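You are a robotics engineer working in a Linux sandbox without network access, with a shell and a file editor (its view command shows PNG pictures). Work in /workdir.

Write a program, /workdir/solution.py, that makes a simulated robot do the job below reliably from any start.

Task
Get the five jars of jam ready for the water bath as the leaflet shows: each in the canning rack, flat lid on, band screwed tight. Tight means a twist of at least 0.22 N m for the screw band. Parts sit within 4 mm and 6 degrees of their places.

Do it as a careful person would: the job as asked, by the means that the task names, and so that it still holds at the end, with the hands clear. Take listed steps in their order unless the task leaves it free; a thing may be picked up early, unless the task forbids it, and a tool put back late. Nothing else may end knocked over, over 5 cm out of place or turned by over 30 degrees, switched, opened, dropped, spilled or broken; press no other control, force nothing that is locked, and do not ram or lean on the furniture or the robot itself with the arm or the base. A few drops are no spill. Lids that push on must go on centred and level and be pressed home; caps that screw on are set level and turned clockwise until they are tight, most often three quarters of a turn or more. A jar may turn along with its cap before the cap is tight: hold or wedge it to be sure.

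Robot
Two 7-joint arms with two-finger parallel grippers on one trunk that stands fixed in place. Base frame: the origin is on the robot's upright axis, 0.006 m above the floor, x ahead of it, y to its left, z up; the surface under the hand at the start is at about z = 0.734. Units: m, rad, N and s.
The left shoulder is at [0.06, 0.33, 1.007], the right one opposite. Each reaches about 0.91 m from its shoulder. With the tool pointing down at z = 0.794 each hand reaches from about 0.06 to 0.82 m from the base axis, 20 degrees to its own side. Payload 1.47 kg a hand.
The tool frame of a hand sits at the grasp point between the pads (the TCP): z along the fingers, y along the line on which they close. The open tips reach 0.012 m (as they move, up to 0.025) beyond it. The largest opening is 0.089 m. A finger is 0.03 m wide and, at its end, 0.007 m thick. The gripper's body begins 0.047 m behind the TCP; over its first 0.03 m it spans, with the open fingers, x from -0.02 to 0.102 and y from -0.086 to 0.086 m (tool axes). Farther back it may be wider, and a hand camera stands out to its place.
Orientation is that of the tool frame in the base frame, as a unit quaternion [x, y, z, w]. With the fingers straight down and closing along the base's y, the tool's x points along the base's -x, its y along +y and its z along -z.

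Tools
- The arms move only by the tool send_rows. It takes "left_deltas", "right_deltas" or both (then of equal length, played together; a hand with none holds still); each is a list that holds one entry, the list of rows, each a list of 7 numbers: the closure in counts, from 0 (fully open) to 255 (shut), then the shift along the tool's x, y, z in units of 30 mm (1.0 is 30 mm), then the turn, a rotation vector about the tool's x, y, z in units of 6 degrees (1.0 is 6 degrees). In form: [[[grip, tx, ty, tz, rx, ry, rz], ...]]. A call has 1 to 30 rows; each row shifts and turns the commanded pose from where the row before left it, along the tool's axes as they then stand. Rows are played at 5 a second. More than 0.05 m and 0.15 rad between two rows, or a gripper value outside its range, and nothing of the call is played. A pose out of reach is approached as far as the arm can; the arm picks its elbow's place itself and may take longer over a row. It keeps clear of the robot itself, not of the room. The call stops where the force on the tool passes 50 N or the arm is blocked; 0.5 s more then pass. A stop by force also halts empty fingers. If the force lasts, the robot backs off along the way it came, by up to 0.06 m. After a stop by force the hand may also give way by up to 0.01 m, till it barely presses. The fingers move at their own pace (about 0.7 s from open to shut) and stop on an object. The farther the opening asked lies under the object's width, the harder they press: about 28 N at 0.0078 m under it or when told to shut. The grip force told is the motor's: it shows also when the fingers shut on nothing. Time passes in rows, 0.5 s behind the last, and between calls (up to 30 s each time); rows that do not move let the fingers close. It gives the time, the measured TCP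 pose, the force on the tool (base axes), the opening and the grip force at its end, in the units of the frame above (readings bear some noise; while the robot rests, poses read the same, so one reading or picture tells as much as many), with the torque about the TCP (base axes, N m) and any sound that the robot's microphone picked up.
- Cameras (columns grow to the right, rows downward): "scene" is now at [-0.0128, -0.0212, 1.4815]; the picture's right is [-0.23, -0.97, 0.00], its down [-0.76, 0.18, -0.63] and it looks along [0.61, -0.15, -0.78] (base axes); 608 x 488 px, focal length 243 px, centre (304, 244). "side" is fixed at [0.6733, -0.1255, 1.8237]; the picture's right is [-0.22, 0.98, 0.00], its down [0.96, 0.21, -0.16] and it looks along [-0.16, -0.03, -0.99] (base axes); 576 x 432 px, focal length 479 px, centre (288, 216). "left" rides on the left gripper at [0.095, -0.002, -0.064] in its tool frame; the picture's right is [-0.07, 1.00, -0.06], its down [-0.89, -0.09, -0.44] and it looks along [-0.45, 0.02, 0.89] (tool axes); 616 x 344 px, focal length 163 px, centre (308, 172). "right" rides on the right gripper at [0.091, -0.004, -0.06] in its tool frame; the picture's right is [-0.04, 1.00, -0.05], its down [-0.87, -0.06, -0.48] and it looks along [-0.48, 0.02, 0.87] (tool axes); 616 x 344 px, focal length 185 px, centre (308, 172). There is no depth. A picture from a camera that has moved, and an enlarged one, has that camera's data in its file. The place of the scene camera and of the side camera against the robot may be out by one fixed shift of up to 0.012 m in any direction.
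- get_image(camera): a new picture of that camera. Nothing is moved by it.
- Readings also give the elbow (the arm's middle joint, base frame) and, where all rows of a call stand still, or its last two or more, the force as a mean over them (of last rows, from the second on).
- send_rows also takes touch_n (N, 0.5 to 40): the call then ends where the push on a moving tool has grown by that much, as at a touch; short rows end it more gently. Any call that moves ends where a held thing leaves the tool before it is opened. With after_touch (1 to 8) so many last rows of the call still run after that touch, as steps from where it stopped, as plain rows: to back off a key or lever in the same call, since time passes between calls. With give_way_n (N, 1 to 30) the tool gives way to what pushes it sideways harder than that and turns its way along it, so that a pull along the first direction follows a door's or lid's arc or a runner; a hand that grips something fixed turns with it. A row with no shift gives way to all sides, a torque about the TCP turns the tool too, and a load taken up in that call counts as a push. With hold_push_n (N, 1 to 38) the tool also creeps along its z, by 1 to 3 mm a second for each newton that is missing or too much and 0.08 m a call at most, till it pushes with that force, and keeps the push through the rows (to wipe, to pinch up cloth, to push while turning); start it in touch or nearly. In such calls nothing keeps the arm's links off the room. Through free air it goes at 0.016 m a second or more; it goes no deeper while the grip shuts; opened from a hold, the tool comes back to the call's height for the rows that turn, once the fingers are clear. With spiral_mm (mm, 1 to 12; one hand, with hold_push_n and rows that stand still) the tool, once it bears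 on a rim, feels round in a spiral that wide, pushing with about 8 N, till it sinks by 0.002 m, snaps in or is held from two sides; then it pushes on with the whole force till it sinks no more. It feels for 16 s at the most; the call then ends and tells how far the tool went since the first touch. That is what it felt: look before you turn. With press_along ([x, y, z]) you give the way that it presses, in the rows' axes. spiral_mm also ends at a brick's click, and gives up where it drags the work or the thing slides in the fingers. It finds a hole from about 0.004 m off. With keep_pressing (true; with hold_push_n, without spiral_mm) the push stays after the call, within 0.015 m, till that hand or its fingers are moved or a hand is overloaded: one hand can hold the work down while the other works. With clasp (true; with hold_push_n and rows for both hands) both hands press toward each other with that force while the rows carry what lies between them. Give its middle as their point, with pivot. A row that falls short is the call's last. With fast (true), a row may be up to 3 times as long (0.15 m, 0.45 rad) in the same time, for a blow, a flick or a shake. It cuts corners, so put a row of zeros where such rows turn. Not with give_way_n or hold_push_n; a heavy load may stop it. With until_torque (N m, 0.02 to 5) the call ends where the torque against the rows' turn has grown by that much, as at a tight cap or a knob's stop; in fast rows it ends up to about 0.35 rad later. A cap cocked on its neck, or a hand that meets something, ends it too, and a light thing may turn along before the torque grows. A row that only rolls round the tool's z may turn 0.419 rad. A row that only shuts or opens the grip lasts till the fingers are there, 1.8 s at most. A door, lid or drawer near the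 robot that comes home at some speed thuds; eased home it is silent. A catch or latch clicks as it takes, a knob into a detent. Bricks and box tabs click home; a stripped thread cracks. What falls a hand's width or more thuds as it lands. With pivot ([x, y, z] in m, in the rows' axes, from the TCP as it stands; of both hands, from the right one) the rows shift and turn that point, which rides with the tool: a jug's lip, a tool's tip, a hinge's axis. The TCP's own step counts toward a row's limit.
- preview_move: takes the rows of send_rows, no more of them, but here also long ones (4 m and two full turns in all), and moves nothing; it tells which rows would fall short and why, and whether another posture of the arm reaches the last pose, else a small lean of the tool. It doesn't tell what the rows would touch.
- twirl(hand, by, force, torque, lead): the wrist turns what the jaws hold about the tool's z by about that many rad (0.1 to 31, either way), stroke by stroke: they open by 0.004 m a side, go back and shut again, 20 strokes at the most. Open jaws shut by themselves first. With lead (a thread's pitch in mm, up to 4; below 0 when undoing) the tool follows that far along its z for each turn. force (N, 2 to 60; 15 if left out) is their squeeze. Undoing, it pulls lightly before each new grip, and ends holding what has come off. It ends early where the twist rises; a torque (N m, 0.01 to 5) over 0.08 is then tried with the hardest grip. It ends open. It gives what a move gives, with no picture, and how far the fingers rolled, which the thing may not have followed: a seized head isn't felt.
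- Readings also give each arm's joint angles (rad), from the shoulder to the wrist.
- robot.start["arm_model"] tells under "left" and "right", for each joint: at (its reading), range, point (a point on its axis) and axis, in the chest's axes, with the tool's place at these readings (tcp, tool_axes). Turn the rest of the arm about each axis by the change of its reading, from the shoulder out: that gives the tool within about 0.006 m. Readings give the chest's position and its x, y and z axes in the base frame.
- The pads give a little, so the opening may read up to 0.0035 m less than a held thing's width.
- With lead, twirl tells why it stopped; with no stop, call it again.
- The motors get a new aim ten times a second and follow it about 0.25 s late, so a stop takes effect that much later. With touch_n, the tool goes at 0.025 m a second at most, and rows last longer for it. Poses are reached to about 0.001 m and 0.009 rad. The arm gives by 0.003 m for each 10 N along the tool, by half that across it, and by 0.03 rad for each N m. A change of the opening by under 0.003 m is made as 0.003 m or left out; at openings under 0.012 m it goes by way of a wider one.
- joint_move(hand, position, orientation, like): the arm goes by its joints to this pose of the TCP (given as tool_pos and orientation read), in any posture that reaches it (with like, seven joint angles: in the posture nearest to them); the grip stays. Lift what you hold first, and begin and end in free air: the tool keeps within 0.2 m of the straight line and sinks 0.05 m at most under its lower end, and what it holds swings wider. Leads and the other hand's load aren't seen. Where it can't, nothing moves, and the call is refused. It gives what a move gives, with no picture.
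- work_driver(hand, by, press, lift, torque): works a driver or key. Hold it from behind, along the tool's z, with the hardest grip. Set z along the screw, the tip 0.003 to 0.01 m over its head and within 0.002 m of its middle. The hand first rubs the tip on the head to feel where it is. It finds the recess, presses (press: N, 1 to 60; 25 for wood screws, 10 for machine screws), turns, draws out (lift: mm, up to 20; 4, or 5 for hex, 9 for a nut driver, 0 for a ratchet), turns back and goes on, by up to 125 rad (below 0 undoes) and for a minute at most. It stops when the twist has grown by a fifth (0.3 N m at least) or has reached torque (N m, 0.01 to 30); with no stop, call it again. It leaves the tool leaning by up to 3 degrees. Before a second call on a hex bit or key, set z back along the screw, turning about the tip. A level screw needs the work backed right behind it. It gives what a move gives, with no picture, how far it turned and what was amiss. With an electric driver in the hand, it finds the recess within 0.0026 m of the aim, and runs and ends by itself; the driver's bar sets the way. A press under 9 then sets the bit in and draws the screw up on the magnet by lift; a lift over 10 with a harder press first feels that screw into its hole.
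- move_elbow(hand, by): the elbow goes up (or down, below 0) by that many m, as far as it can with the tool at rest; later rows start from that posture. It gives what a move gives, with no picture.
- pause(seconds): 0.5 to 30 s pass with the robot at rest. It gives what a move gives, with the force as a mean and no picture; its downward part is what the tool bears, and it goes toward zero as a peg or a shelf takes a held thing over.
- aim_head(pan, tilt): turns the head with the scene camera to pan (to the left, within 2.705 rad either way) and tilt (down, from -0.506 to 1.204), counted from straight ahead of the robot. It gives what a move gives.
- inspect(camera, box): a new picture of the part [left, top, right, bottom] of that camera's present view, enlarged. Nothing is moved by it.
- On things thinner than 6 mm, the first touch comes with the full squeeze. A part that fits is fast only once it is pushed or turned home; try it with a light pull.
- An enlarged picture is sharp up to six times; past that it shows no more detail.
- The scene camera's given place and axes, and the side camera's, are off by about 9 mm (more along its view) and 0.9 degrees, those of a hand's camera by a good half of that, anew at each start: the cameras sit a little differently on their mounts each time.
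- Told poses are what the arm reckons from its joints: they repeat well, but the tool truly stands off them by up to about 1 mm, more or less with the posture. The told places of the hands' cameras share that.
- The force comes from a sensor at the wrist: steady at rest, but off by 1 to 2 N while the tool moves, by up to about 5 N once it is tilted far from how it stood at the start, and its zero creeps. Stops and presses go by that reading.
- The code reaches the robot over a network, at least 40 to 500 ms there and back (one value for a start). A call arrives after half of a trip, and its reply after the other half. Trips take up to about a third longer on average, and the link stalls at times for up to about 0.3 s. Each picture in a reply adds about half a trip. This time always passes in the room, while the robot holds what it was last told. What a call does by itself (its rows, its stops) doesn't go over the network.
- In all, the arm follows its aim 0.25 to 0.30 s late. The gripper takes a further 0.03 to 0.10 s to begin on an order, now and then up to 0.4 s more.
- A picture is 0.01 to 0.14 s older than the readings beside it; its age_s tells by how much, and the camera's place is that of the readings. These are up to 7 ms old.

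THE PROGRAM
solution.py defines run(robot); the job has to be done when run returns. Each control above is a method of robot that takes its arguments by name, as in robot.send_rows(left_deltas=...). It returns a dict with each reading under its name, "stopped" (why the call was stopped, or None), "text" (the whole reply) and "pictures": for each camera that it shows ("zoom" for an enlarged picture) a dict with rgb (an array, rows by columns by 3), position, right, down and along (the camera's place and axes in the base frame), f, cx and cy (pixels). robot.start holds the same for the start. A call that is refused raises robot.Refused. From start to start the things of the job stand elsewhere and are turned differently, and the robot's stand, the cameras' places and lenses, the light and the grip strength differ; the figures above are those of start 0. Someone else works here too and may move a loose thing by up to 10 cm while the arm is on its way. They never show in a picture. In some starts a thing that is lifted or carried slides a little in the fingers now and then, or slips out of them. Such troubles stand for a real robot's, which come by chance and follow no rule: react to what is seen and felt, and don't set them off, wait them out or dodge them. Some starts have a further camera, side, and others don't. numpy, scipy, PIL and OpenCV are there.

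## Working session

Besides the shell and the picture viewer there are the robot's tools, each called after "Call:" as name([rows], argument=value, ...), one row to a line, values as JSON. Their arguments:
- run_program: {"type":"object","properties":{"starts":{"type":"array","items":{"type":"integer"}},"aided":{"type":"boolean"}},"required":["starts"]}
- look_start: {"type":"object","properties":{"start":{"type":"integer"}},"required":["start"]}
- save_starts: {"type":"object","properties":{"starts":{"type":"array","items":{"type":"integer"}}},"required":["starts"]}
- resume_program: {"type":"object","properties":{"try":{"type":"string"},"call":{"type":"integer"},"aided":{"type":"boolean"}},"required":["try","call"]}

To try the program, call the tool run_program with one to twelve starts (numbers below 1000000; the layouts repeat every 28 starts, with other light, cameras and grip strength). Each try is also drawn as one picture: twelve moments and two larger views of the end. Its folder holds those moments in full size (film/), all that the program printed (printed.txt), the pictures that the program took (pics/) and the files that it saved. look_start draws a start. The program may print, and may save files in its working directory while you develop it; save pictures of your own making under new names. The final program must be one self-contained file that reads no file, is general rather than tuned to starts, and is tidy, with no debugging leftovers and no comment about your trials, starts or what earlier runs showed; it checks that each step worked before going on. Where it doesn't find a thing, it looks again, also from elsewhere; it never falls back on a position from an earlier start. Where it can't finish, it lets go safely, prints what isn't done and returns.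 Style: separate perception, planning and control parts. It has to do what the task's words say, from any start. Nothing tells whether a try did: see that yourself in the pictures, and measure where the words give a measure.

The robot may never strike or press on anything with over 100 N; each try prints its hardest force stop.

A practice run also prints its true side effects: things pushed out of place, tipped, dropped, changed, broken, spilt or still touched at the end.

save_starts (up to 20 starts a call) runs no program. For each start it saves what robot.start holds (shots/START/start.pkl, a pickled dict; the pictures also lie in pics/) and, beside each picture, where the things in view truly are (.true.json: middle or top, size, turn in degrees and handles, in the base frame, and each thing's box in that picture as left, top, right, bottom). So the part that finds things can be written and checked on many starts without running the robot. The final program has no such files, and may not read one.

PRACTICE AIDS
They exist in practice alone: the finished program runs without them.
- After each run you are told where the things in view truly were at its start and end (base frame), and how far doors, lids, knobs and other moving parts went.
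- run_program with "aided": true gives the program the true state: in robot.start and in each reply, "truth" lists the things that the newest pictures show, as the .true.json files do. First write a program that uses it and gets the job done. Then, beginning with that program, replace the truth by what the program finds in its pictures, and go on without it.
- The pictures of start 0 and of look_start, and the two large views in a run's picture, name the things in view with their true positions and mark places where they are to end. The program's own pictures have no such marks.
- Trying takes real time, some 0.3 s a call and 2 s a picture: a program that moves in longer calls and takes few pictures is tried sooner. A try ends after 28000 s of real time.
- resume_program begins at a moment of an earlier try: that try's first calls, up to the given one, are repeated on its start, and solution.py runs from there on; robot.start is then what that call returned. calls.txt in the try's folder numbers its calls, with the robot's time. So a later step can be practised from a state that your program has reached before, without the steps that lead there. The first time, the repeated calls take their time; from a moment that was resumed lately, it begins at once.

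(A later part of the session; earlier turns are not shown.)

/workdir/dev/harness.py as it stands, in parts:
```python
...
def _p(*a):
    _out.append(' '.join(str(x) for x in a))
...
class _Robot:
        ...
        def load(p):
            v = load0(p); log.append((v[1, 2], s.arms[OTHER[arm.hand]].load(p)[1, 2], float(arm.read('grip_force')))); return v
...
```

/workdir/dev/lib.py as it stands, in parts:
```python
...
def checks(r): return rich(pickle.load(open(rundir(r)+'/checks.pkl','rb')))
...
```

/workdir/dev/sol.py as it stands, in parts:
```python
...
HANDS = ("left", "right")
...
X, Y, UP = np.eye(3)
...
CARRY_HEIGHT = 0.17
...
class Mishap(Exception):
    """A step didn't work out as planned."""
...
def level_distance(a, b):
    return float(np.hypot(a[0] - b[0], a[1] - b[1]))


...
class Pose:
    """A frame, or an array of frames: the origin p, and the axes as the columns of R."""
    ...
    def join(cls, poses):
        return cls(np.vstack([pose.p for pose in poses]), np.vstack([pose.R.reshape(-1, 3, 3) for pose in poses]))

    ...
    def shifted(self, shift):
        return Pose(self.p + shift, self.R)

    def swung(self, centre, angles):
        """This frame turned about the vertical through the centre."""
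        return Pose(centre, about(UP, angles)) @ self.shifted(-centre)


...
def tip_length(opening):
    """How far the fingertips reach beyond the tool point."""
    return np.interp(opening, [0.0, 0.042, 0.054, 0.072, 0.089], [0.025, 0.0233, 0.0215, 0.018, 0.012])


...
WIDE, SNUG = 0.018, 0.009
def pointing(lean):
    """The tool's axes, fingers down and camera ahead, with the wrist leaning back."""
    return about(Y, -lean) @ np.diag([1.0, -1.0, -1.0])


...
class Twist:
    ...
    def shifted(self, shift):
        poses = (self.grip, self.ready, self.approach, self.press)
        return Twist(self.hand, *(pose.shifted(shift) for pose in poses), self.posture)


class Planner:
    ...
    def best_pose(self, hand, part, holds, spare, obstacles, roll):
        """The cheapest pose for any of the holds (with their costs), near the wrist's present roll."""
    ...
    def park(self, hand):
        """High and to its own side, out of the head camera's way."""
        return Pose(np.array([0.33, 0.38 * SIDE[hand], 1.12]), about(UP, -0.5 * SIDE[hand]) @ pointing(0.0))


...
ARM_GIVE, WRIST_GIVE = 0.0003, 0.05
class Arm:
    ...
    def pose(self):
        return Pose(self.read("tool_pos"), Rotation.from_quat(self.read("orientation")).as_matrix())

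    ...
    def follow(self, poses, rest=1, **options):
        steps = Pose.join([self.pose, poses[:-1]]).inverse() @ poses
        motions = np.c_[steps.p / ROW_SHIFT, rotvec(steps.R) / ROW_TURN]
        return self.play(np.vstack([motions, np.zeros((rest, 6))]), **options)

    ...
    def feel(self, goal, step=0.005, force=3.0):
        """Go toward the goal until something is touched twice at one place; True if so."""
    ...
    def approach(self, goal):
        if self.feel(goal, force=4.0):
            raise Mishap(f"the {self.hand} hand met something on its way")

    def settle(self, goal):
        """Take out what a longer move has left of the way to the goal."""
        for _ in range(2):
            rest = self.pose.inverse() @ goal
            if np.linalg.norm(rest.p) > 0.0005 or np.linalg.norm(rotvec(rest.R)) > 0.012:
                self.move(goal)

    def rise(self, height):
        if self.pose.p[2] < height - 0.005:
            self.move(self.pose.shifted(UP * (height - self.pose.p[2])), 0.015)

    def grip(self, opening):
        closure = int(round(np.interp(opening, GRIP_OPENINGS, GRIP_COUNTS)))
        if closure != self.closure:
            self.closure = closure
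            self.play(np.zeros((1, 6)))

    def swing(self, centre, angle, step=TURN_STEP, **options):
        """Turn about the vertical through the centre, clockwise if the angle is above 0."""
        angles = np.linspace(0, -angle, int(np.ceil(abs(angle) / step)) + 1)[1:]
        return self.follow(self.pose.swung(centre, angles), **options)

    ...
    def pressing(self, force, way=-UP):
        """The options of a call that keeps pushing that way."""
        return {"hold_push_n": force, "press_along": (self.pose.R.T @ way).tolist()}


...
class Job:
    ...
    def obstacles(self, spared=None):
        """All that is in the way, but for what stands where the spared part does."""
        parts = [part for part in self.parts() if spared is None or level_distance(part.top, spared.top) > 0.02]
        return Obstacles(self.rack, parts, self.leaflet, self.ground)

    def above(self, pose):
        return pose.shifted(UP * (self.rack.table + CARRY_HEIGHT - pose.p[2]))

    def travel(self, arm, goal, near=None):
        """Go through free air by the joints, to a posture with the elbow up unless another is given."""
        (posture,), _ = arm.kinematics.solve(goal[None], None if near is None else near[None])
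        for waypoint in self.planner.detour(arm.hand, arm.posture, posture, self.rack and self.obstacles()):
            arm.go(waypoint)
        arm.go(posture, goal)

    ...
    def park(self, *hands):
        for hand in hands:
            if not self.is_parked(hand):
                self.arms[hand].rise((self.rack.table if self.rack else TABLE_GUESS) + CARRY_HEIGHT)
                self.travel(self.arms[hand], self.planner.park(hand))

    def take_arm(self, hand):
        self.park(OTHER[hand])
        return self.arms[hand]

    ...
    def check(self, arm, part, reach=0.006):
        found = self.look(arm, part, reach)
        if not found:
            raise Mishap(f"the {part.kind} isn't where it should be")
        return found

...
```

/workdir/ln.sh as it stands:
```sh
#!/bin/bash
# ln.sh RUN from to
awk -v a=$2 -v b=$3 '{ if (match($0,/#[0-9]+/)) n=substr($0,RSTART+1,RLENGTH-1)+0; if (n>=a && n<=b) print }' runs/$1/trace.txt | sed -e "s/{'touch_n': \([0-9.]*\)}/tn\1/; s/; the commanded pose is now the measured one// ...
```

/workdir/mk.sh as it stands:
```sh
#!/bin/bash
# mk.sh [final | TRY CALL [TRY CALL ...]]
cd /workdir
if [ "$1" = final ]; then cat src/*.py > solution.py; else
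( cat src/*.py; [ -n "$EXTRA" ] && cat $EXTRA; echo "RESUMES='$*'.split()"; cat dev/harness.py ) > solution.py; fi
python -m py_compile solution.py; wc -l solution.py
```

```bash
cd /workdir && cat dev/lib.py dev/jam.py dev/x_clean.py; ls runs | tr '\n' ' '; ls runs/022_start13
```

```text
import glob,pickle,time,sys
src=''.join(open(f).read() for f in sorted(glob.glob('/workdir/src/*.py')))
open('/workdir/dev/sol.py','w').write(src)
sys.path.insert(0,'/workdir/dev')
from sol import *
import sol
np.set_printoptions(precision=2,suppress=True,linewidth=200)
def montage(ims,cols,name='m'):
    H=max(i.shape[0] for i in ims); W=max(i.shape[1] for i in ims); out=[]
    for i in ims:
        o=np.zeros((H,W,3),np.uint8); o[:i.shape[0],:i.shape[1]]=i if i.ndim==3 else i[...,None]; out.append(o)
    while len(out)%cols: out.append(np.zeros_like(out[0]))
    cv2.imwrite(f'/workdir/pics/{name}.png',np.vstack([np.hstack(out[i:i+cols]) for i in range(0,len(out),cols)])[:,:,::-1])
NAMES={'canning jar':'jar','screw band':'band','flat lid':'lid'}
def draw(v,part,txt='',px=220):
    a=v.aimed(part.middle,0.05,0.1/px); im=a.rgb.copy()
    for u in outline(part,a)[1]: cv2.circle(im,tuple(int(x) for x in np.round(u*8)),6,(0,255,0),-1,cv2.LINE_AA,3)
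    cv2.putText(im,'%s %.2f T%.0f'%(txt,part.score,np.degrees(part.tilt)),(2,12),0,.4,(255,255,0))
    return im
def rich(x):
    if isinstance(x, tuple) and len(x) == 3 and isinstance(x[0], str) and x[0] == '@':
        o = object.__new__(getattr(sol,x[1])); vars(o).update(rich(x[2]))
        if x[1]=='View' and o.rgb.ndim<3: o.rgb=np.ascontiguousarray(cv2.imdecode(o.rgb,1)[...,::-1])
        return o
    if isinstance(x, dict): return {k: rich(v) for k, v in x.items()}
    if isinstance(x, list): return [rich(v) for v in x]
    return x
def rundir(r):
    g=sorted(glob.glob(f'/workdir/runs/{r}*')); return g[0] if f'/workdir/runs/{r}' not in g else f'/workdir/runs/{r}'
def checks(r): return rich(pickle.load(open(rundir(r)+'/checks.pkl','rb')))
class FakeRobot:
    class Refused(Exception): pass
    def __init__(s,start): s.start=start
def job_at(r,n):
    P=pickle.load(open(rundir(r)+'/points.pkl','rb'))
    n=max(k for k in P if k!='start' and k<=n); st=rich(P[n])
    J=Job(FakeRobot(P['start'])); vars(J).update(st['job']); J.cameras.errors=st['errors']; J.arms['left'].readings.update(st['readings'])
    return J
import sys,re,glob,numpy as np
np.set_printoptions(precision=2,suppress=True,linewidth=220)
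g=lambda l,k:np.array(eval(re.search(k+r' (\[[^\]]*\])',l)[1]))
w=lambda x:(x+180)%360-180
rows=[]
for d in sorted(glob.glob('/workdir/runs/021*')):
    seq=[]
    for l in open(d+'/trace.txt'):
        l=l.replace('np.float64','')
        if 'twist>' in l: seq.append(l)
        if 'STROKE' in l:
            m=re.search(r'\(+([-\d.nan]+)\)?, \(?([-\d.nan]+)\)+\s*$',l); b,rel=float(m[1]),float(m[2])
            if 'start' in l: done=False;k=0
            elif not done:
                k+=1
                adv=w(rel-r0); t=[float(x) for x in l.split('|')[0].split()[1:]]
                i=[j for j,x in enumerate(seq) if 'twist>grip' in x][0]
                F=np.array([g(x,' F') for x in seq[i:]]); T=np.array([g(x,' T') for x in seq[i:]]); o=[float(re.search(r' o (\S+)',x)[1])*1000 for x in seq[i:-1]]
                F-=F[-1];T-=T[-1]
                if adv<12: rows.append((adv>=3,'%s k%d %s adv %d band %d t %s T0 %.2f o %s fz %s side %s'%(d[-2:],k,seq[0].split()[2],adv,w(b0-b),np.array(t),T[0,2],np.array(o)-min(o),F[:4,2].round(),np.hypot(*F[:4,:2].T).round())))
                done=adv>=3
            b0,r0=b,rel; seq=[]
for s in (True,False):
    R=[r[1] for r in rows if r[0]==s]; print(s,len(R)); print('\n'.join(R[:26] if s else R[::2]))

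def _yaws(self, arm, at):
    rep = arm.robot.inspect(camera=arm.hand, box=[250, 100, 370, 300]); o = []
    for k in ('screw band', 'flat lid', 'canning jar'):
        ts = [t for t in rep['truth'] if t['name'] == k and np.linalg.norm(t['centre'] - at) < 0.06]
        o.append(ts[0]['yaw'] if ts else np.nan)
    return o
def _meeting(self, hand):
    best = []
    other = OTHER[hand]; K = self.arms[other].kinematics
    for x, y, az, flip in product((0.42, 0.48), (0.0, 0.08, -0.08), np.radians([90, 75, 60, 45]), (0, 1)):
        top = np.array([x, y, self.rack.table + 0.30])
        R = about(UP, -SIDE[other] * az) @ pointing(np.pi / 2) @ about(UP, np.pi)
        hold = Pose(top - UP * 0.046 * self.rack.scale - R[:, 2] * 0.004, R)
        poses = Pose.join([hold, hold.shifted(-R[:, 2] * 0.09)])
        for wrist in (0.9, -0.9, 1.5, -1.5):
            q, c = K.solve(poses, K.elbow_up(poses, wrist))
            best.append((c.sum() + 3 * np.abs(q[0] - q[1]).max(), len(best), top, poses, q[1]))
    return min(best)
def _work(self):
    self.park(*HANDS)
    for ring in RINGS_DO:
        band = replace(self.rings[ring]['band'], axis=UP)
        hold = hold_at(band, 0.0, 0.010 * band.scale)
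        costs = {h: self.planner.rate(h, around(band, hold), self.planner.shape(h, band, SNUG), self.obstacles(band))[0].min() for h in HANDS}
        hand = min(costs, key=costs.get)
        if not np.isfinite(costs[hand]): _p('   SKIP', ring); continue
        c, _, top, poses, q = _meeting(self, hand)
        if not np.isfinite(c): _p('   SKIP meet', ring, hand); continue
        arm, holder = self.take_arm(hand), self.arms[OTHER[hand]]
        arm.grip(2 * band.radius + SNUG)
        g = self.planner.best_pose(hand, band, [(hold, 0.0)], SNUG, self.obstacles(band), arm.roll)
        self.travel(arm, self.above(g)); arm.approach(g.shifted(0.03 * UP))
        f = self.check(arm, band); g = g.shifted(f.top - band.top)
        arm.settle(g.shifted(0.02 * UP)); arm.approach(g); arm.grip(0.0)
        arm.rise(self.rack.table + 0.25)
        up = Pose(top, about(UP, azimuth(poses[0].R[:, 2]) + SIDE[OTHER[hand]] * 0.5)) @ hold
        self.travel(arm, up); arm.settle(up)
        holder.grip(0.088); self.travel(holder, poses[1], q); holder.approach(poses[0]); holder.settle(poses[0]); holder.grip(0.0)
        for way, steps in PLAN:
            arm.grip(2 * band.radius + SNUG); arm.settle(up)
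            z1, z2 = arm.load(top), holder.load(top)
            arm.grip(0.0)
            y0 = _yaws(self, arm, top); out = []
            for k in range(steps):
                arm.follow(up.swung(top, -way * 0.0175 * (k + 1))[None], rest=1)
                t1, t2 = (arm.load(top) - z1)[1, 2], (holder.load(top) - z2)[1, 2]
                y = _yaws(self, arm, top)
                a = np.degrees(rotvec(arm.pose.R @ up.R.T)[2])
                out.append('%.1f:%d/%d:%d' % (-a, 100 * t1, -100 * t2, np.nan_to_num((y[2] - y[0] - y0[2] + y0[0] + 180) % 360 - 180, nan=99)))
                if abs(t1) > 0.75: break
            print('ring', ring, hand, 'way', way, 'rel', (y0[2] - y0[0]) % 360, ' '.join(out))
        holder.grip(0.088); holder.move(poses[1]); self.park(holder.hand)
        self.travel(arm, self.above(g)); arm.feel(g); arm.grip(2 * band.radius + SNUG); self.park(hand)
Job.work = _work
RINGS_DO = [4, 3, 2, 1, 0]
PLAN = [(1, 18), (-1, 18), (1, 26)]
002_start1 004_start1 005_start1 006_start1 007_start1 008_start1 009_start1 010_start1 011_start1 012_start0 012_start5 012_start9 013_start31 013_start39 013_start41 013_start43 014_start1 015_start1 015_start2 015_start3 015_start4 016_start3 016_start4 016_start5 017_start3 018_start0 018_start10 018_start11 018_start12 018_start13 018_start15 018_start2 018_start5 018_start6 018_start7 018_start8 018_start9 019_start10 020_start2 021_start0 021_start1 021_start12 021_start13 021_start14 021_start16 021_start17 021_start3 021_start37 021_start4 021_start6 021_start8 022_start13 023_start13 024_start0 024_start1 024_start17 024_start4 024_start6 calls.txt
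checks.pkl
film
film.png
pics
points.pkl
printed.txt
solution.py
trace.txt
```

```bash
cd /workdir && cat > dev/lidyaw.py <<'E'
import pickle,sys,numpy as np
for r in sys.argv[1:]:
    C=pickle.load(open(f'/workdir/runs/{r}/checks.pkl','rb'))
    rows={}
    for c in C:
        p=c['part'][2]
        if p['kind']!='band' or not any(k in c['at'] for k in ('regrip','confirm','tighten')): continue
        o=[]
        for k in ('screw band','flat lid','canning jar'):
            ts=[t for t in c['truth'] if t['name']==k and np.hypot(*(np.array(t['centre'])-p['top'])[:2])<.02]
            o.append(ts[0] if ts else None)
        if None in o: continue
        key=tuple(np.round(p['top'][:2],1)) if not rows else min(rows,key=lambda k:np.hypot(*(np.array(k)-p['top'][:2])))
        if np.hypot(*(np.array(key)-p['top'][:2]))>.02: key=tuple(p['top'][:2])
        b,l,j=o
        rows.setdefault(key,[]).append('%s b%d l%d j%d (j-b %d, j-l %d) zb-zj %.1f zl-zj %.1f dl %s db %s'%(c['at'][:16],b['yaw'],l['yaw'],j['yaw'],(j['yaw']-b['yaw'])%360,(j['yaw']-l['yaw'])%360,1000*(b['centre'][2]-j['centre'][2]),1000*(l['centre'][2]-j['centre'][2]),np.round(1000*(np.array(l['centre'])-j['centre'])[:2],1),np.round(1000*(np.array(b['centre'])-j['centre'])[:2],1)))
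    for k,v in rows.items():
        print(r,np.round(k,3)); print('   '+'\n   '.join(v))
print(o)
E
python dev/lidyaw.py 021_start13 021_start1; cat runs/022_start13/printed.txt | cut -c1-420 | head -8
```

```text
021_start13 [ 0.661 -0.198]
   screw>regrip>che b141 l92 j105 (j-b 324, j-l 13) zb-zj 28.0 zl-zj 30.0 dl [0. 0.] db [0. 0.]
   screw>regrip>che b-170 l-33 j-20 (j-b 150, j-l 13) zb-zj 26.0 zl-zj 30.0 dl [0. 0.] db [0. 0.]
   release>confirm> b45 l-178 j-165 (j-b 150, j-l 13) zb-zj 26.0 zl-zj 30.0 dl [0. 0.] db [0. 0.]
   tighten>look b45 l-178 j-165 (j-b 150, j-l 13) zb-zj 26.0 zl-zj 30.0 dl [0. 0.] db [0. 0.]
   tighten>confirm> b26 l163 j176 (j-b 150, j-l 13) zb-zj 26.0 zl-zj 30.0 dl [-1.  0.] db [0. 0.]
021_start13 [ 0.638 -0.123]
   screw>regrip>che b-20 l-79 j93 (j-b 113, j-l 172) zb-zj 29.0 zl-zj 30.0 dl [0. 0.] db [0. 0.]
   screw>regrip>che b39 l177 j-11 (j-b 310, j-l 172) zb-zj 26.0 zl-zj 30.0 dl [-1.  0.] db [0. 0.]
   release>confirm> b-63 l76 j-112 (j-b 311, j-l 172) zb-zj 26.0 zl-zj 30.0 dl [0. 1.] db [0. 0.]
   tighten>look b-62 l76 j-111 (j-b 311, j-l 173) zb-zj 26.0 zl-zj 30.0 dl [0. 1.] db [0. 0.]
   tighten>confirm> b-95 l43 j-144 (j-b 311, j-l 173) zb-zj 26.0 zl-zj 30.0 dl [0. 1.] db [0. 0.]
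021_start13 [ 0.596 -0.244]
   screw>regrip>che b-129 l65 j50 (j-b 179, j-l 345) zb-zj 29.0 zl-zj 30.0 dl [0. 0.] db [0. 0.]
   screw>regrip>che b-69 l-28 j-43 (j-b 26, j-l 345) zb-zj 26.0 zl-zj 30.0 dl [0. 0.] db [0. 0.]
   release>confirm> b158 l-160 j-176 (j-b 26, j-l 344) zb-zj 26.0 zl-zj 30.0 dl [-1.  0.] db [0. 0.]
   tighten>look b158 l-160 j-176 (j-b 26, j-l 344) zb-zj 26.0 zl-zj 30.0 dl [0. 0.] db [0. 0.]
   tighten>confirm> b139 l-179 j165 (j-b 26, j-l 344) zb-zj 26.0 zl-zj 30.0 dl [-1.  0.] db [0. 0.]
021_start13 [ 0.557 -0.124]
   screw>regrip>che b-41 l81 j10 (j-b 51, j-l 289) zb-zj 29.0 zl-zj 30.0 dl [0. 0.] db [0. 0.]
   screw>regrip>che b12 l-23 j-94 (j-b 254, j-l 289) zb-zj 26.0 zl-zj 30.0 dl [0. 0.] db [0. 0.]
   release>confirm> b-77 l-111 j179 (j-b 256, j-l 290) zb-zj 26.0 zl-zj 30.0 dl [ 0. -1.] db [0. 0.]
   tighten>look b-76 l-111 j179 (j-b 255, j-l 290) zb-zj 26.0 zl-zj 30.0 dl [-1.  0.] db [0. 0.]
   tighten>confirm> b-97 l-131 j158 (j-b 255, j-l 289) zb-zj 26.0 zl-zj 30.0 dl [-1.  0.] db [0. 0.]
021_start13 [ 0.532 -0.197]
   screw>regrip>che b42 l-111 j-170 (j-b 148, j-l 301) zb-zj 31.0 zl-zj 30.0 dl [0. 0.] db [0. 0.]
   screw>regrip>che b-97 l-168 j133 (j-b 230, j-l 301) zb-zj 30.0 zl-zj 30.0 dl [0. 0.] db [0. 0.]
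   screw>regrip>che b123 l137 j78 (j-b 315, j-l 301) zb-zj 29.0 zl-zj 30.0 dl [0. 0.] db [0. 0.]
   screw>regrip>che b-17 l107 j47 (j-b 64, j-l 300) zb-zj 28.0 zl-zj 30.0 dl [0. 0.] db [0. 0.]
   screw>regrip>che b-156 l97 j38 (j-b 194, j-l 301) zb-zj 27.0 zl-zj 30.0 dl [0. 0.] db [0. 0.]
   screw>regrip>che b65 l-37 j-96 (j-b 199, j-l 301) zb-zj 26.0 zl-zj 30.0 dl [0. 0.] db [0. 0.]
   release>confirm> b-70 l-171 j129 (j-b 199, j-l 300) zb-zj 26.0 zl-zj 30.0 dl [0. 0.] db [0. 0.]
   tighten>look b-70 l-171 j129 (j-b 199, j-l 300) zb-zj 26.0 zl-zj 30.0 dl [0. 0.] db [0. 0.]
   tighten>confirm> b-107 l152 j92 (j-b 199, j-l 300) zb-zj 26.0 zl-zj 30.0 dl [ 0. -1.] db [0. 0.]
021_start1 [0.6 0.1]
   screw>regrip>che b-135 l88 j-72 (j-b 63, j-l 200) zb-zj 30.0 zl-zj 31.0 dl [ 0. -1.] db [0. 0.]
   screw>regrip>che b-80 l40 j-119 (j-b 321, j-l 201) zb-zj 28.0 zl-zj 31.0 dl [0. 0.] db [0. 0.]
   release>confirm> b-167 l-46 j155 (j-b 322, j-l 201) zb-zj 28.0 zl-zj 31.0 dl [0. 0.] db [0. 0.]
   tighten>look b-167 l-46 j154 (j-b 321, j-l 200) zb-zj 28.0 zl-zj 31.0 dl [0. 0.] db [0. 0.]
   tighten>confirm> b175 l-64 j137 (j-b 322, j-l 201) zb-zj 28.0 zl-zj 31.0 dl [0. 1.] db [0. 0.]
021_start1 [ 0.536 -0.007]
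   screw>regrip>che b-76 l-90 j134 (j-b 210, j-l 224) zb-zj 31.0 zl-zj 31.0 dl [0. 0.] db [0. 0.]
   screw>regrip>che b-23 l-122 j103 (j-b 126, j-l 225) zb-zj 28.0 zl-zj 31.0 dl [0. 0.] db [0. 0.]
   release>confirm> b-110 l152 j17 (j-b 127, j-l 225) zb-zj 28.0 zl-zj 31.0 dl [0. 0.] db [0. 0.]
   tighten>look b-111 l151 j16 (j-b 127, j-l 225) zb-zj 28.0 zl-zj 31.0 dl [0. 0.] db [0. 0.]
   tighten>confirm> b-128 l134 j-1 (j-b 127, j-l 225) zb-zj 28.0 zl-zj 31.0 dl [0. 0.] db [0. 0.]
021_start1 [0.663 0.036]
   screw>regrip>che b171 l-141 j-15 (j-b 174, j-l 126) zb-zj 30.0 zl-zj 31.0 dl [0. 0.] db [0. 0.]
   screw>regrip>che b-140 l165 j-68 (j-b 72, j-l 127) zb-zj 28.0 zl-zj 31.0 dl [0. 0.] db [0. 0.]
   release>confirm> b135 l80 j-154 (j-b 71, j-l 126) zb-zj 28.0 zl-zj 31.0 dl [-1.  0.] db [0. 0.]
   tighten>look b135 l80 j-154 (j-b 71, j-l 126) zb-zj 28.0 zl-zj 31.0 dl [0. 0.] db [0. 0.]
   tighten>confirm> b86 l35 j162 (j-b 76, j-l 127) zb-zj 27.0 zl-zj 31.0 dl [0. 0.] db [0. 0.]
021_start1 [ 0.616 -0.031]
   screw>regrip>che b-129 l-144 j85 (j-b 214, j-l 229) zb-zj 31.0 zl-zj 31.0 dl [0. 0.] db [0. 0.]
   screw>regrip>che b-66 l-178 j51 (j-b 117, j-l 229) zb-zj 28.0 zl-zj 31.0 dl [0. 0.] db [0. 0.]
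   release>confirm> b-152 l139 j8 (j-b 160, j-l 229) zb-zj 28.0 zl-zj 31.0 dl [0. 0.] db [0. 0.]
   tighten>look b-152 l138 j7 (j-b 159, j-l 229) zb-zj 28.0 zl-zj 31.0 dl [0. 0.] db [0. 0.]
   tighten>confirm> b-179 l112 j-20 (j-b 159, j-l 228) zb-zj 28.0 zl-zj 31.0 dl [0. 0.] db [0. 0.]
021_start1 [0.534 0.076]
   screw>regrip>che b-166 l-72 j86 (j-b 252, j-l 158) zb-zj 30.0 zl-zj 31.0 dl [0. 0.] db [0. 0.]
   screw>regrip>che b-105 l-110 j49 (j-b 154, j-l 159) zb-zj 28.0 zl-zj 31.0 dl [1. 0.] db [0. 0.]
   release>confirm> b169 l166 j-35 (j-b 156, j-l 159) zb-zj 28.0 zl-zj 31.0 dl [ 0. -1.] db [0. 0.]
   tighten>look b168 l166 j-36 (j-b 156, j-l 158) zb-zj 28.0 zl-zj 31.0 dl [ 1. -1.] db [0. 0.]
   tighten>confirm> b146 l143 j-58 (j-b 156, j-l 159) zb-zj 28.0 zl-zj 31.0 dl [ 0. -1.] db [0. 0.]
[{'name': 'screw band', 'centre': [0.616, -0.033, 0.813], 'size': [0.055, 0.055, 0.015], 'yaw': -179.0, 'tilt': 0, 'foot_top_z': [0.805, 0.82]}, {'name': 'flat lid', 'centre': [0.616, -0.033, 0.816], 'size': [0.049, 0.049, 0.004], 'yaw': 112.0, 'tilt': 0, 'foot_top_z': [0.814, 0.818]}, {'name': 'canning jar', 'centre': [0.616, -0.033, 0.785], 'size': [0.054, 0.054, 0.064], 'yaw': -20.0, 'tilt': 0, 'foot_top_z': [0.753, 0.817]}]
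resumed ['021_start13', 795]
ring 4 right way 1 rel 26.0 0.5:25/27:0 2.0:26/30:1 3.2:24/29:1 4.1:17/23:1 5.2:10/15:1 6.1:14/19:1 6.7:10/14:1 7.7:28/31:1 9.3:35/39:2 9.8:38/42:2 11.1:45/49:2 11.7:50/52:2 13.1:54/59:3 14.1:58/64:4 14.8:63/68:4 16.1:67/70:5 17.0:57/63:5 18.1:60/64:5
ring 4 right way -1 rel 31.0 -0.6:-11/-7:0 -1.4:-30/-30:0 -3.0:-23/-21:0 -4.4:-22/-20:0 -5.0:-22/-20:-1 -5.9:-12/-13:0 -7.1:-10/-11:0 -8.1:-14/-13:-1 -8.6:-23/-23:-1 -10.2:-37/-33:-1 -10.8:-39/-36:-1 -11.8:-49/-47:-2 -13.3:-32/-30:-3 -14.3:-25/-24:-4 -15.2:-12/-11:-5 -16.0:-9/-7:-6 -17.2:-5/-3:-7 -18.0:-3/-2:-8
ring 4 right way 1 rel 23.0 1.1:15/16:1 1.7:17/17:1 2.9:23/22:3 4.2:18/18:3 5.1:17/18:3 6.0:18/16:3 7.0:17/21:3 7.6:27/30:3 9.3:34/34:4 9.9:39/40:5 10.7:39/38:5 12.0:47/47:6 13.1:51/54:7 13.7:56/56:7 15.3:64/65:7 15.7:66/66:7 17.2:63/65:7 18.2:64/65:7 19.2:62/63:8 20.1:56/57:9 20.8:54/57:9 22.6:50/48:9 22.8:47/47:9 24.0:46/46:9 25.2:45/43:9 25.9:41/42:9
solution.py:1793: RuntimeWarning: invalid value encountered in arcsin
  _p('#%d t%.0f' % (s.n, rep['time']), h[0], _stack(), n, o or '', rep[h + '_tool_pos'], 'F', rep[h + '_contact_force'], 'T', rep[h + '_torque'], 'R', np.degrees(np.arcsin(Rotation.from_quat(rep[h + '_orientation']).as_matrix()[2, :2])), 'o', rep[h + '_opening'], rep[h + '_grip_force'], 'q', np.array(rep[h + '_joint angles']),
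ring 3 right way 1 rel 199.0 0.7:12/14:0 1.7:25/25:0 2.8:29/29:1 3.9:31/30:1 5.1:39/39:1 5.8:44/43:2 7.0:49/47:2 7.9:53/53:3 9.0:57/56:3 9.8:62/60:4 11.4:64/62:3 12.0:55/54:3 12.8:58/57:4 14.4:54/52:5 15.0:52/48:5 15.9:48/47:5 17.5:47/44:5 17.8:45/42:5
ring 3 right way -1 rel 203.0 -0.8:-25/-26:1 -1.4:-42/-43:0 -2.9:-41/-44:0 -4.2:-31/-34:0 -4.9:-38/-41:0 -6.2:-33/-34:0 -7.2:-31/-29:0 -7.8:-30/-33:0 -8.9:-28/-32:0 -10.2:-22/-26:0 -11.4:-14/-17:0 -11.8:-11/-14:0 -13.2:-13/-15:0 -13.8:-14/-16:0 -14.8:-27/-30:-1 -16.1:-37/-40:-1 -16.8:-43/-48:-1 -18.2:-38/-42:-2
```

```bash
cd /workdir && grep '^ring' runs/022_start13/printed.txt | sed -E 's/-?[0-9]+\.[0-9]:(-?[0-9]+)\/-?[0-9]+:/\1:/g' | cut -c1-330; cat dev/x_bypass.py | head -60; grep -h '  X' runs/024_start1/trace.txt runs/024_start4/trace.txt | cut -c1-80 | paste - - | head -30
```

```text
ring 4 right way 1 rel 26.0 25:0 26:1 24:1 17:1 10:1 14:1 10:1 28:1 35:2 38:2 45:2 50:2 54:3 58:4 63:4 67:5 57:5 60:5
ring 4 right way -1 rel 31.0 -11:0 -30:0 -23:0 -22:0 -22:-1 -12:0 -10:0 -14:-1 -23:-1 -37:-1 -39:-1 -49:-2 -32:-3 -25:-4 -12:-5 -9:-6 -5:-7 -3:-8
ring 4 right way 1 rel 23.0 15:1 17:1 23:3 18:3 17:3 18:3 17:3 27:3 34:4 39:5 39:5 47:6 51:7 56:7 64:7 66:7 63:7 64:7 62:8 56:9 54:9 50:9 47:9 46:9 45:9 41:9
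ring 3 right way 1 rel 199.0 12:0 25:0 29:1 31:1 39:1 44:2 49:2 53:3 57:3 62:4 64:3 55:3 58:4 54:5 52:5 48:5 47:5 45:5
ring 3 right way -1 rel 203.0 -25:1 -42:0 -41:0 -31:0 -38:0 -33:0 -31:0 -30:0 -28:0 -22:0 -14:0 -11:0 -13:0 -14:0 -27:-1 -37:-1 -43:-1 -38:-2
ring 3 right way 1 rel 202.0 26:-1 13:-1 12:-1 13:-1 27:-1 39:-1 47:0 53:0 54:0 60:0 66:1 63:1 63:1 54:2 52:2 46:2 49:2 45:2 33:2 42:2 38:2 37:2 33:2 29:2 28:2 24:2
ring 2 right way 1 rel 256.0 16:-1 21:0 27:1 32:2 34:3 33:3 28:3 27:3 23:3 17:3 17:3 14:3 23:3 28:4 37:4 44:5 47:4 51:5
ring 2 right way -1 rel 261.0 -24:0 -10:0 -15:0 -13:-1 -15:-1 -31:0 -37:-1 -30:-1 -22:-4 -17:-5 -18:-5 -14:-7 -8:-8 -9:-8 -6:-9 -5:-10 -3:-12 -4:-12
ring 2 right way 1 rel 249.0 3:1 2:2 2:3 8:3 8:4 11:5 12:5 12:5 17:7 16:7 23:8 27:8 29:8 31:9 36:10 43:10 45:11 53:12 52:12 56:13 60:13 65:14 63:13 63:13 60:13 53:15
ring 1 right way 1 rel 310.0 19:1 21:2 23:3 25:3 23:3 22:3 18:3 16:3 15:3 14:3 27:4 35:5 39:5 39:6 49:6 51:7 55:8 59:8
ring 1 right way -1 rel 318.0 -16:0 -21:0 -15:0 -15:0 -11:0 -21:-1 -28:-1 -40:-1 -41:-2 -29:-3 -28:-4 -22:-5 -18:-6 -17:-6 -13:-8 -10:-9 -7:-10 -4:-11
ring 1 right way 1 rel 307.0 6:0 10:1 14:2 17:3 17:3 14:4 15:4 19:4 25:6 27:6 28:7 36:8 36:8 43:9 45:9 52:10 55:11 59:10 65:11 64:11 61:11 65:12 58:13 56:13 52:13 46:13
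ring 0 right way 1 rel 150.0 19:1 22:2 26:3 28:4 39:5 40:5 44:6 40:6 37:6 34:6 31:6 28:6 27:6 24:6 18:6 13:6 15:6 24:6
ring 0 right way -1 rel 156.0 -13:1 -17:0 -26:0 -32:0 -33:-1 -24:-2 -23:-3 -18:-4 -14:-5 -12:-6 -9:-7 -4:-10 -4:-10 -4:-11 -3:-12 -4:-13 -5:-14 -3:-15
ring 0 right way 1 rel 141.0 1:0 3:1 4:2 4:3 2:4 5:5 7:6 10:7 12:8 11:8 14:8 18:9 19:10 25:11 23:12 31:13 34:13 39:14 42:15 49:15 49:15 53:15 63:16 62:17 61:17 63:17

def _yaws(self, arm, at):
    rep = arm.robot.inspect(camera=arm.hand, box=[200, 60, 420, 320]); o = []
    for k in ('screw band', 'flat lid', 'canning jar'):
        ts = [t for t in rep['truth'] if t['name'] == k and level_distance(t['centre'], at) < 0.03]
        o.append(ts[0] if ts else dict(yaw=np.nan, centre=[np.nan] * 3))
    return 'band %s rel %s lid %s' % (o[0]['yaw'], (o[2]['yaw'] - o[0]['yaw']) % 360, (o[2]['yaw'] - o[1]['yaw']) % 360)
def _stroke(self, arm, band, grip, way, lift, tag=''):
    other = self.arms[OTHER[arm.hand]]
    start = (grip if way > 0 else grip.swung(band.top, -TWIST_STROKE)).shifted(UP * lift)
    arm.settle(start)
    z1, z2 = arm.load(band.top), other.load(band.top)
    arm.grip(0.0); out = []; side = []
    for k in range(12):
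        arm.follow(start.swung(band.top, -way * TWIST_STROKE / 12 * (k + 1))[None], rest=0)
        a, b = arm.load(band.top) - z1, other.load(band.top) - z2
        out.append('%d/%d' % (100 * a[1, 2], -100 * b[1, 2])); side.append(np.r_[np.hypot(*a[0, :2]), a[0, 2], 100 * np.hypot(*a[1, :2])])
    arm.grip(2 * band.radius + SNUG)
    _p('   X', tag, 'way', way, 'lift', lift, ' '.join(out), '| side,fz,tilt', np.mean(side, 0), _yaws(self, arm, band.top))
def _twist(self, arm, band, grip):
    other = self.arms[OTHER[arm.hand]]
    _p('   X start', _yaws(self, arm, band.top))
    self.cameras.zoom(other.hand, band.top, 0.04)
    for way, lift in [(1, 0.004), (-1, 0.004), (-1, 0.004), (-1, 0.004), (1, 0.0), (-1, 0.0), (1, 0.004), (-1, 0.004), (1, -0.003), (-1, -0.003), (1, 0.004), (1, 0.004), (1, 0.004), (1, 0.004)]:
        _stroke(self, arm, band, grip, way, lift)
    return 0.3
Job.twist = _twist
def _work(self):
    for ring in (4, 0, 1):
        self.tighten(ring, 0)
    self.park(*HANDS)
Job.work = _work
   X 0 plain f8:6 V4:17	   X 1 pull R-1:0 F1:17 f3:22 V6:33
   X 2 tilt R3:17 F8:33 f29:38 V29:43	   X 3 side R-1:34 F25:38 f26:38 V29:38
   X 4 push R-26:37 F27:37 f28:38 V10:38	   X 5 rev R-30:37 F26:38 f25:38 V29:38
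   X 6 plain R-32:38 F36:38 f29:38 V30:38	   X 7 pull R-31:38 F27:38 f24:38 V22:38
   X 8 tilt R-31:39 F19:38 f28:39 V19:38	   X 9 side R-26:38 F21:39 f24:39 V20:38
   X 10 push R-30:38 F23:38 f26:39 V29:38	   X 11 rev R-24:39 F25:38 f24:38 V20:38
   X 0 rev f28:0 V35:-1	   X 1 plain R-36:0 F30:-1 f36:0 V31:0
   X 2 pull R-3:-4 F30:-2 f33:-1 V27:-1	   X 3 tilt R-2:-10 F27:-1 f33:-1 V13:-1
   X 4 side R0:-17 F13:-2 f37:-1 V32:-1	   X 5 push R0:-15 F35:-1 f29:-1 V8:-1
   X 6 rev R-1:-18 F13:-3 f27:-1 V25:-1	   X 7 plain R0:-17 F26:-2 f10:-1 V10:-1
   X 8 pull R-1:-10 F28:-2 f31:-2 V23:-1	   X 9 tilt R-2:-11 F29:-2 f26:-1 V22:-2
   X 10 side R0:-17 F17:-2 f31:-2 V26:-2	   X 11 push R0:-16 F30:-2 f28:-2 V9:-1
   X 0 side f32:3 V30:3	   X 1 push R-3:-13 F34:-2 f31:-2 V14:-1
   X 2 rev R-2:-18 F11:-3 f38:-2 V33:-1	   X 3 plain R0:-18 F37:-2 f36:-2 V22:-1
   X 4 pull R-3:-17 F16:-3 f32:-1 V36:-2	   X 5 tilt R-5:-16 F35:-2 f35:-1 V29:-2
   X 6 side R-3:-19 F25:-3 f35:-2 V43:-1	   X 7 push R-2:-13 F35:-2 f33:-2 V7:-2
   X 8 rev R-3:-19 F14:-3 f31:-2 V40:-2	   X 9 plain R-2:-16 F15:0 f32:3 V24:5
   X 10 pull R-8:-2 F31:-2 f7:-2 V31:-2	   X 11 tilt R-24:-2 F25:-2 f32:-2 V29:-2
   X 0 plain f20:0 V35:0	   X 1 pull R-28:0 F34:0 f36:0 V29:0
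   X 2 tilt R-31:0 F28:1 f28:1 V19:0	   X 3 side R-21:0 F31:1 f31:0 V35:0
   X 4 push R-25:1 F33:1 f33:1 V9:1	   X 5 rev R-22:1 F13:0 f27:1 V35:0
   X 6 plain R-21:0 F26:0 f31:0 V22:0	   X 7 pull R-11:1 F25:0 f25:1 V24:1
   X 8 tilt R-20:1 F20:1 f20:0 V20:0	   X 9 side R-22:1 F16:0 f21:0 V32:1
   X 10 push R-20:1 F22:0 f20:3 V13:5	   X 11 rev R-15:1 F24:4 f23:3 V16:4
   X 0 plain f26:-1 V9:0	   X 1 pull R-3:-17 F26:-2 f26:-1 V24:0
   X 2 tilt R-5:-11 F40:-1 f26:-1 V7:-1	   X 3 side R-6:-17 F26:-2 f30:-1 V27:-1
   X 4 push R0:-16 F21:-2 f31:-1 V24:-1	   X 5 rev R-3:-9 F35:-1 f28:4 V29:6
   X 6 plain R-27:-2 F30:-1 f30:-1 V25:-1	   X 7 pull R-2:-16 F8:-3 f28:-2 V19:-1
   X 8 tilt R0:-16 F30:-1 f29:-1 V11:-1	   X 9 side R-3:-16 F26:-2 f20:-2 V26:-1
   X 10 push R-2:-18 F26:-2 f10:-2 V21:-1	   X 11 rev R-4:-13 F19:-1 f26:-1 V23:-1
```

```bash
cd /workdir && cat > dev/x_top.py <<'E'

def _ys(arm, at):
    rep = arm.robot.inspect(camera=arm.hand, box=[200, 60, 420, 320]); o = []
    for k in ('screw band', 'canning jar'):
        ts = [t for t in rep['truth'] if t['name'] == k and level_distance(t['centre'], at) < 0.03]
        o.append(ts[0]['yaw'] if ts else np.nan)
    return np.array([-o[0], o[1] - o[0]])
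def _work(self):
    self.park(*HANDS)
    for ring in (4, 3, 2, 1, 0):
        band = replace(self.rings[ring]['band'], axis=UP)
        hold = Pose(UP * tip_length(0.04), pointing(0.0))
        arm = self.take_arm('right')
        arm.grip(0.04)
        g = self.planner.best_pose('right', band, [(hold, 0.0)], SNUG, self.obstacles(band), arm.roll)
        self.travel(arm, self.above(g)); arm.approach(g.shifted(0.03 * UP))
        f = self.check(arm, band); g = g.shifted(f.top - band.top); top = f.top
        arm.settle(g.shifted(0.007 * UP))
        z = arm.load(top); y0 = _ys(arm, top)
        arm.feel(g.shifted(-0.008 * UP), 0.002)
        for force, way, step in ((20, 1, 0.025), (38, 1, 0.025), (38, 1, 0.14), (38, -1, 0.025), (38, 1, 0.025)):
            arm.follow(arm.pose[None], rest=8, keep_pressing=True, **arm.pressing(force)); out = []
            for k in range(5 if step < 0.1 else 2):
                arm.swing(top, 0.07 if step < 0.1 else 0.28, step, rest=0, keep_pressing=True, **arm.pressing(force))
                l = arm.load(top) - z; y = (_ys(arm, top) - y0 + 180) % 360 - 180
                out.append('%dN %d b%.0f r%.0f |' % (l[0, 2], 100 * l[1, 2], *y))
            _p('   X', ring, force, way, step, *out)
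        arm.rise(self.rack.table + CARRY_HEIGHT)
    self.park(*HANDS)
Job.work = _work
Job.report = lambda self: None
E
EXTRA=dev/x_top.py ./mk.sh 021_start13 795
```

```text
1861 solution.py
```

Call:
resume_program(try="021_start13", call=795, aided=true)

```text
start 13: the program ran to its end; ended at 1342 s after 65 calls; force stops 0; side effects: none; picture: runs/025_start13/film.png
truly, at the start (base frame, m): canning rack middle [0.596, -0.177, 0.765], turned -109.0 degrees; canning jar middle [0.705, 0.14, 0.779], turned -120.0 degrees; flat lid middle [0.64, -0.409, 0.761], turned 72.0 degrees; canning jar middle [0.704, 0.205, 0.779], turned 72.0 degrees; flat lid middle [0.627, -0.492, 0.761], turned 74.0 degrees; canning jar middle [0.616, 0.127, 0.779], turned 151.0 degrees; flat lid middle [0.536, -0.398, 0.761], turned 89.0 degrees; canning jar middle [0.688, 0.057, 0.779], turned 129.0 degrees; flat lid middle [0.528, -0.481, 0.761], turned -102.0 degrees; canning jar middle [0.43, -0.173, 0.771], turned 86.0 degrees; flat lid middle [0.435, -0.385, 0.761], turned -72.0 degrees; screw band middle [0.606, 0.224, 0.755], turned 64.0 degrees; screw band middle [0.491, 0.3, 0.747], turned 68.0 degrees; screw band middle [0.441, 0.0, 0.747], turned -58.0 degrees; screw band middle [0.408, -0.254, 0.747], turned 140.0 degrees; screw band middle [0.405, -0.467, 0.755], turned 100.0 degrees
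truly, at the end (base frame, m): canning rack middle [0.631, -0.192, 0.765], turned -130.0 degrees; canning jar middle [0.563, -0.188, 0.777], turned 71.0 degrees; flat lid middle [0.604, -0.256, 0.807], turned 111.0 degrees; canning jar middle [0.614, -0.127, 0.777], turned 137.0 degrees; flat lid middle [0.613, -0.127, 0.807], turned -152.0 degrees; canning jar middle [0.683, -0.236, 0.777], turned 152.0 degrees; flat lid middle [0.683, -0.236, 0.807], turned 139.0 degrees; canning jar middle [0.687, -0.156, 0.777], turned -165.0 degrees; flat lid middle [0.688, -0.155, 0.807], turned 23.0 degrees; canning jar middle [0.605, -0.256, 0.777], turned 97.0 degrees; flat lid middle [0.562, -0.188, 0.807], turned 130.0 degrees; screw band middle [0.563, -0.188, 0.803], turned -128.0 degrees; screw band middle [0.614, -0.127, 0.803], turned -118.0 degrees; screw band middle [0.683, -0.236, 0.803], turned 0.0 degrees; screw band middle [0.687, -0.156, 0.803], turned -115.0 degrees; screw band middle [0.605, -0.256, 0.803], turned 65.0 degrees
resumed ['021_start13', 795]
Trouble: the band isn't where it should be
calls 860 real 187
```

```bash
cd /workdir && grep ' X' runs/025_start13/trace.txt; ./ln.sh 025_start13 796 830 170 | sed 's/ q .*//; s/work>//; s/{.hold_push_n.: //' 
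```

```text
   X 4 20 1 0.025 19N 11 b4 r2 | 20N 19 b8 r2 | 21N 23 b12 r3 | 20N 16 b15 r3 | 21N 18 b19 r4 |
   X 4 38 1 0.025 36N 7 b20 r4 | 16N -4 b23 r3 | 7N 0 b23 r4 | 9N 4 b23 r3 | 34N 20 b26 r4 |
   X 4 38 1 0.14 38N 33 b41 r4 | 37N 25 b56 r4 |
   X 4 38 -1 0.025 36N 93 b59 r5 | 37N 148 b62 r5 | 35N 141 b66 r5 | 35N 129 b71 r5 | 35N 100 b74 r5 |
   X 4 38 1 0.025 38N 176 b77 r5 | 36N 155 b81 r5 | 37N 137 b85 r5 | 38N 156 b89 r6 | 39N 192 b90 r5 |
#796 t1275 l park>travel>go joint_move [0.3302 0.3794 1.1199] F [-0.1 0.0 0.1] T [0.0 -0.02 -0.01] R [0.1 0.1] o 0.0612 0.0
#797 t1276 r grip 1 [0.3301 -0.3798 1.1198] F [0.4 -0.3 -0.3] T [0.03 0.05 -0.01] R [0.1 0. ] o 0.04 0.1
#798 t1279 r travel>go joint_move [0.5965 -0.2442 0.9091] F [0.4 -0.2 -0.3] T [0.01 0.05 0.0] R [0.1 0. ] o 0.04 0.0
#799 t1282 r approach>feel 10 tn4.0 [0.5962 -0.2437 0.8649] F [0.2 -0.3 -0.1] T [0.03 0.02 0.0] R [0.1 0. ] o 0.04 0.2
 #800 fit check>look band [ 598.5 -243.2 810.7] moved [1.9 0.3 0.2] tilt 0.3 score 0.92 band | ERR [ 0.4 -0.2 0.7] tilt 0 yaw 158 jar -176.0
#801 t1283 r settle>move 3 [0.5985 -0.2431 0.841] F [0.2 -0.3 -0.2] T [0.03 0.02 -0.01] R [0.1 0. ] o 0.04 0.1
#803 t1285 r feel 8 tn3.0 [0.5982 -0.2431 0.8347] F [0.2 -0.1 0.6] T [0.02 0.02 0.0] R [0.1 0. ] o 0.04 0.4
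#804 t1286 r feel 5 tn3.0 [0.5982 -0.2432 0.8347] F [0.4 -0.1 0.7] T [0.0 0.05 0.0] R [0.1 0. ] o 0.04 0.6
#805 t1289 r follow 9 20} [0.6015 -0.2437 0.8345] F [-7.0 -2.3 19.3] T [0.11 0.4 0.02] R [-0. -0.3] o 0.038 3.2
#806 t1290 r swing 3 20} [0.6009 -0.2431 0.8346] F [-5.7 -2.6 19.3] T [0.1 0.32 0.11] R [-0.1 -0. ] o 0.038 2.6
#808 t1292 r swing 3 20} [0.6007 -0.2432 0.8346] F [-6.0 -2.2 20.1] T [0.09 0.41 0.19] R [0.1 0.1] o 0.038 3.4
#810 t1293 r swing 3 20} [0.6009 -0.2435 0.8346] F [-6.1 -2.8 21.0] T [0.04 0.36 0.23] R [0.1 0. ] o 0.038 3.2
#812 t1294 r swing 3 20} [0.601 -0.2436 0.8346] F [-7.0 -3.6 20.2] T [0.02 0.3 0.17] R [0.1 0.1] o 0.038 3.3
#814 t1296 r swing 3 20} [0.6012 -0.2435 0.8345] F [-6.5 -2.8 20.9] T [-0.01 0.26 0.18] R [-0.1 0.2] o 0.038 3.9
 X 4 20 1 0.025 19N 11 b4 r2 | 20N 19 b8 r2 | 21N 23 b12 r3 | 20N 16 b15 r3 | 21N 18 b19 r4 |
#816 t1299 r follow 9 38} [0.6041 -0.2456 0.8331] F [-10.6 -5.6 36.2] T [-0.1 0.41 0.1] R [0.8 0.5] o 0.0408 8.0
#817 t1301 r swing 3 38} [0.6053 -0.2455 0.833] F [-9.8 -5.2 36.4] T [-0.04 0.22 0.12] R [0.7 0.7] o 0.04 10.2
#819 t1303 r swing 3 38} [0.6048 -0.2427 0.811] F [4.1 -0.1 15.8] T [0.02 -0.04 -0.05] R [0.9 0.5] o 0.0596 12.7
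#821 t1304 r swing 3 38} [0.6058 -0.2412 0.8072] F [-1.8 -0.6 7.7] T [0.08 0.04 0.0] R [1. 0.2] o 0.0633 10.3
#823 t1305 r swing 3 38} [0.607 -0.2407 0.7938] F [-1.5 0.8 9.2] T [0.0 -0.06 0.02] R [1.2 0.2] o 0.0708 4.8
#825 t1307 r swing 3 38} [0.6079 -0.2405 0.7877] F [-14.6 -0.9 33.9] T [0.18 -0.07 0.16] R [2.2 0.1] o 0.0728 2.5
 X 4 38 1 0.025 36N 7 b20 r4 | 16N -4 b23 r3 | 7N 0 b23 r4 | 9N 4 b23 r3 | 34N 20 b26 r4 |
#827 t1309 r follow 9 38} [0.6086 -0.2408 0.7876] F [-15.9 -1.7 38.6] T [0.22 -0.06 0.09] R [2.4 0. ] o 0.0732 2.6
#828 t1310 r swing 2 38} [0.6094 -0.2429 0.7874] F [-15.3 -0.2 37.9] T [0.2 -0.1 0.32] R [2.4 0.2] o 0.0736 2.3
#830 t1311 r swing 2 38} [0.6092 -0.2447 0.7873] F [-13.8 0.3 37.2] T [0.17 -0.11 0.26] R [2.4 0.1] o 0.074 2.4
 X 4 38 1 0.14 38N 33 b41 r4 | 37N 25 b56 r4 |
```

```bash
cd /workdir && cat > dev/total.py <<'E'
import pickle,sys,glob,numpy as np
for d in sorted(glob.glob('/workdir/runs/021*')):
    C=pickle.load(open(d+'/checks.pkl','rb')); out=[]; r0=None
    for c in C:
        p=c['part'][2]
        if p['kind']!='band': continue
        o=[]
        for k in ('screw band','canning jar'):
            ts=[t for t in c['truth'] if t['name']==k and np.hypot(*(np.array(t['centre'])-p['top'])[:2])<.02]
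            o.append(ts[0] if ts else None)
        if None in o: continue
        rel=(o[1]['yaw']-o[0]['yaw'])%360
        if 'set_down' in c['at']: r0=rel
        if 'release' in c['at'] and r0 is not None: out.append(int((rel-r0)%360+360)); r0=None; s=p['scale']
    print(d[-11:],'%.3f'%s,out)
E
python dev/total.py
```

```text
/021_start0 0.999 [438, 437, 438, 437, 437]
/021_start1 0.986 [543, 542, 542, 542, 547]
021_start12 1.004 [535, 534, 533, 534, 535]
021_start13 0.951 [480, 481, 481, 481, 483]
021_start14 1.049 [423, 454, 462, 441, 462]
021_start16 1.029 [477, 458, 469, 477, 478]
021_start17 1.049 [374, 372, 371, 373, 374]
/021_start3 0.988 [409, 411, 408, 409, 409]
021_start37 0.979 [464, 480, 495, 466, 476]
/021_start4 0.947 [373, 370, 373, 371, 372]
/021_start6 1.085 [460, 460, 463, 460, 461]
/021_start8 1.040 [417, 417, 412, 420, 412]
```

```bash
cd /workdir && cat > dev/x_top.py <<'E'

def _ys(arm, at):
    rep = arm.robot.inspect(camera=arm.hand, box=[200, 60, 420, 320]); o = []
    for k in ('screw band', 'canning jar'):
        ts = [t for t in rep['truth'] if t['name'] == k and level_distance(t['centre'], at) < 0.03]
        o.append(ts[0]['yaw'] if ts else np.nan)
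    return np.array([-o[0], o[1] - o[0]])
def _work(self):
    self.park(*HANDS)
    for ring in (4, 3, 2, 1, 0):
        band = replace(self.rings[ring]['band'], axis=UP)
        op = 0.032 * band.scale
        hold = Pose(UP * tip_length(op), pointing(0.0))
        arm = self.take_arm('right')
        arm.grip(op)
        g = self.planner.best_pose('right', band, [(hold, 0.0)], SNUG, self.obstacles(band), 0.0)
        self.travel(arm, self.above(g)); arm.approach(g.shifted(0.03 * UP))
        f = self.check(arm, band, 0.012); g = g.shifted(f.top - band.top); top = f.top
        arm.settle(g.shifted(0.007 * UP))
        z = arm.load(top); y0 = _ys(arm, top)
        arm.feel(g.shifted(-0.008 * UP), 0.002)
        def ease():
            return (0.7 * (g.p - arm.pose.p) + (arm.load(top) - z)[0] * ARM_GIVE) * [1, 1, 0]
        now = 0
        for force, way, n in ((14, 1, 3), (24, 1, 4), (34, 1, 5), (34, -1, 5), (34, 1, 6)):
            while now != force:
                now = min(now + 5, force)
                arm.follow(arm.pose.shifted(ease())[None], rest=3, keep_pressing=True, **arm.pressing(now))
            out = []
            for k in range(n):
                arm.follow(arm.pose.swung(arm.pose.p, -way * np.array([1, 2, 3]) * 0.025).shifted(ease()), rest=0, keep_pressing=True, **arm.pressing(force))
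                l = arm.load(top) - z; y = (_ys(arm, top) - y0 + 180) % 360 - 180
                out.append('%d/%dN %d b%.0f r%.0f |' % (l[0, 2], np.hypot(*l[0, :2]), 100 * l[1, 2], *y))
                if arm.pose.p[2] < g.p[2] - 0.004: raise Mishap('slid off')
            _p('   X', ring, way, *out)
        arm.rise(self.rack.table + CARRY_HEIGHT)
    self.park(*HANDS)
Job.work = _work
Job.report = lambda self: None
E
EXTRA=dev/x_top.py ./mk.sh 021_start13 795
```

```text
1869 solution.py
```

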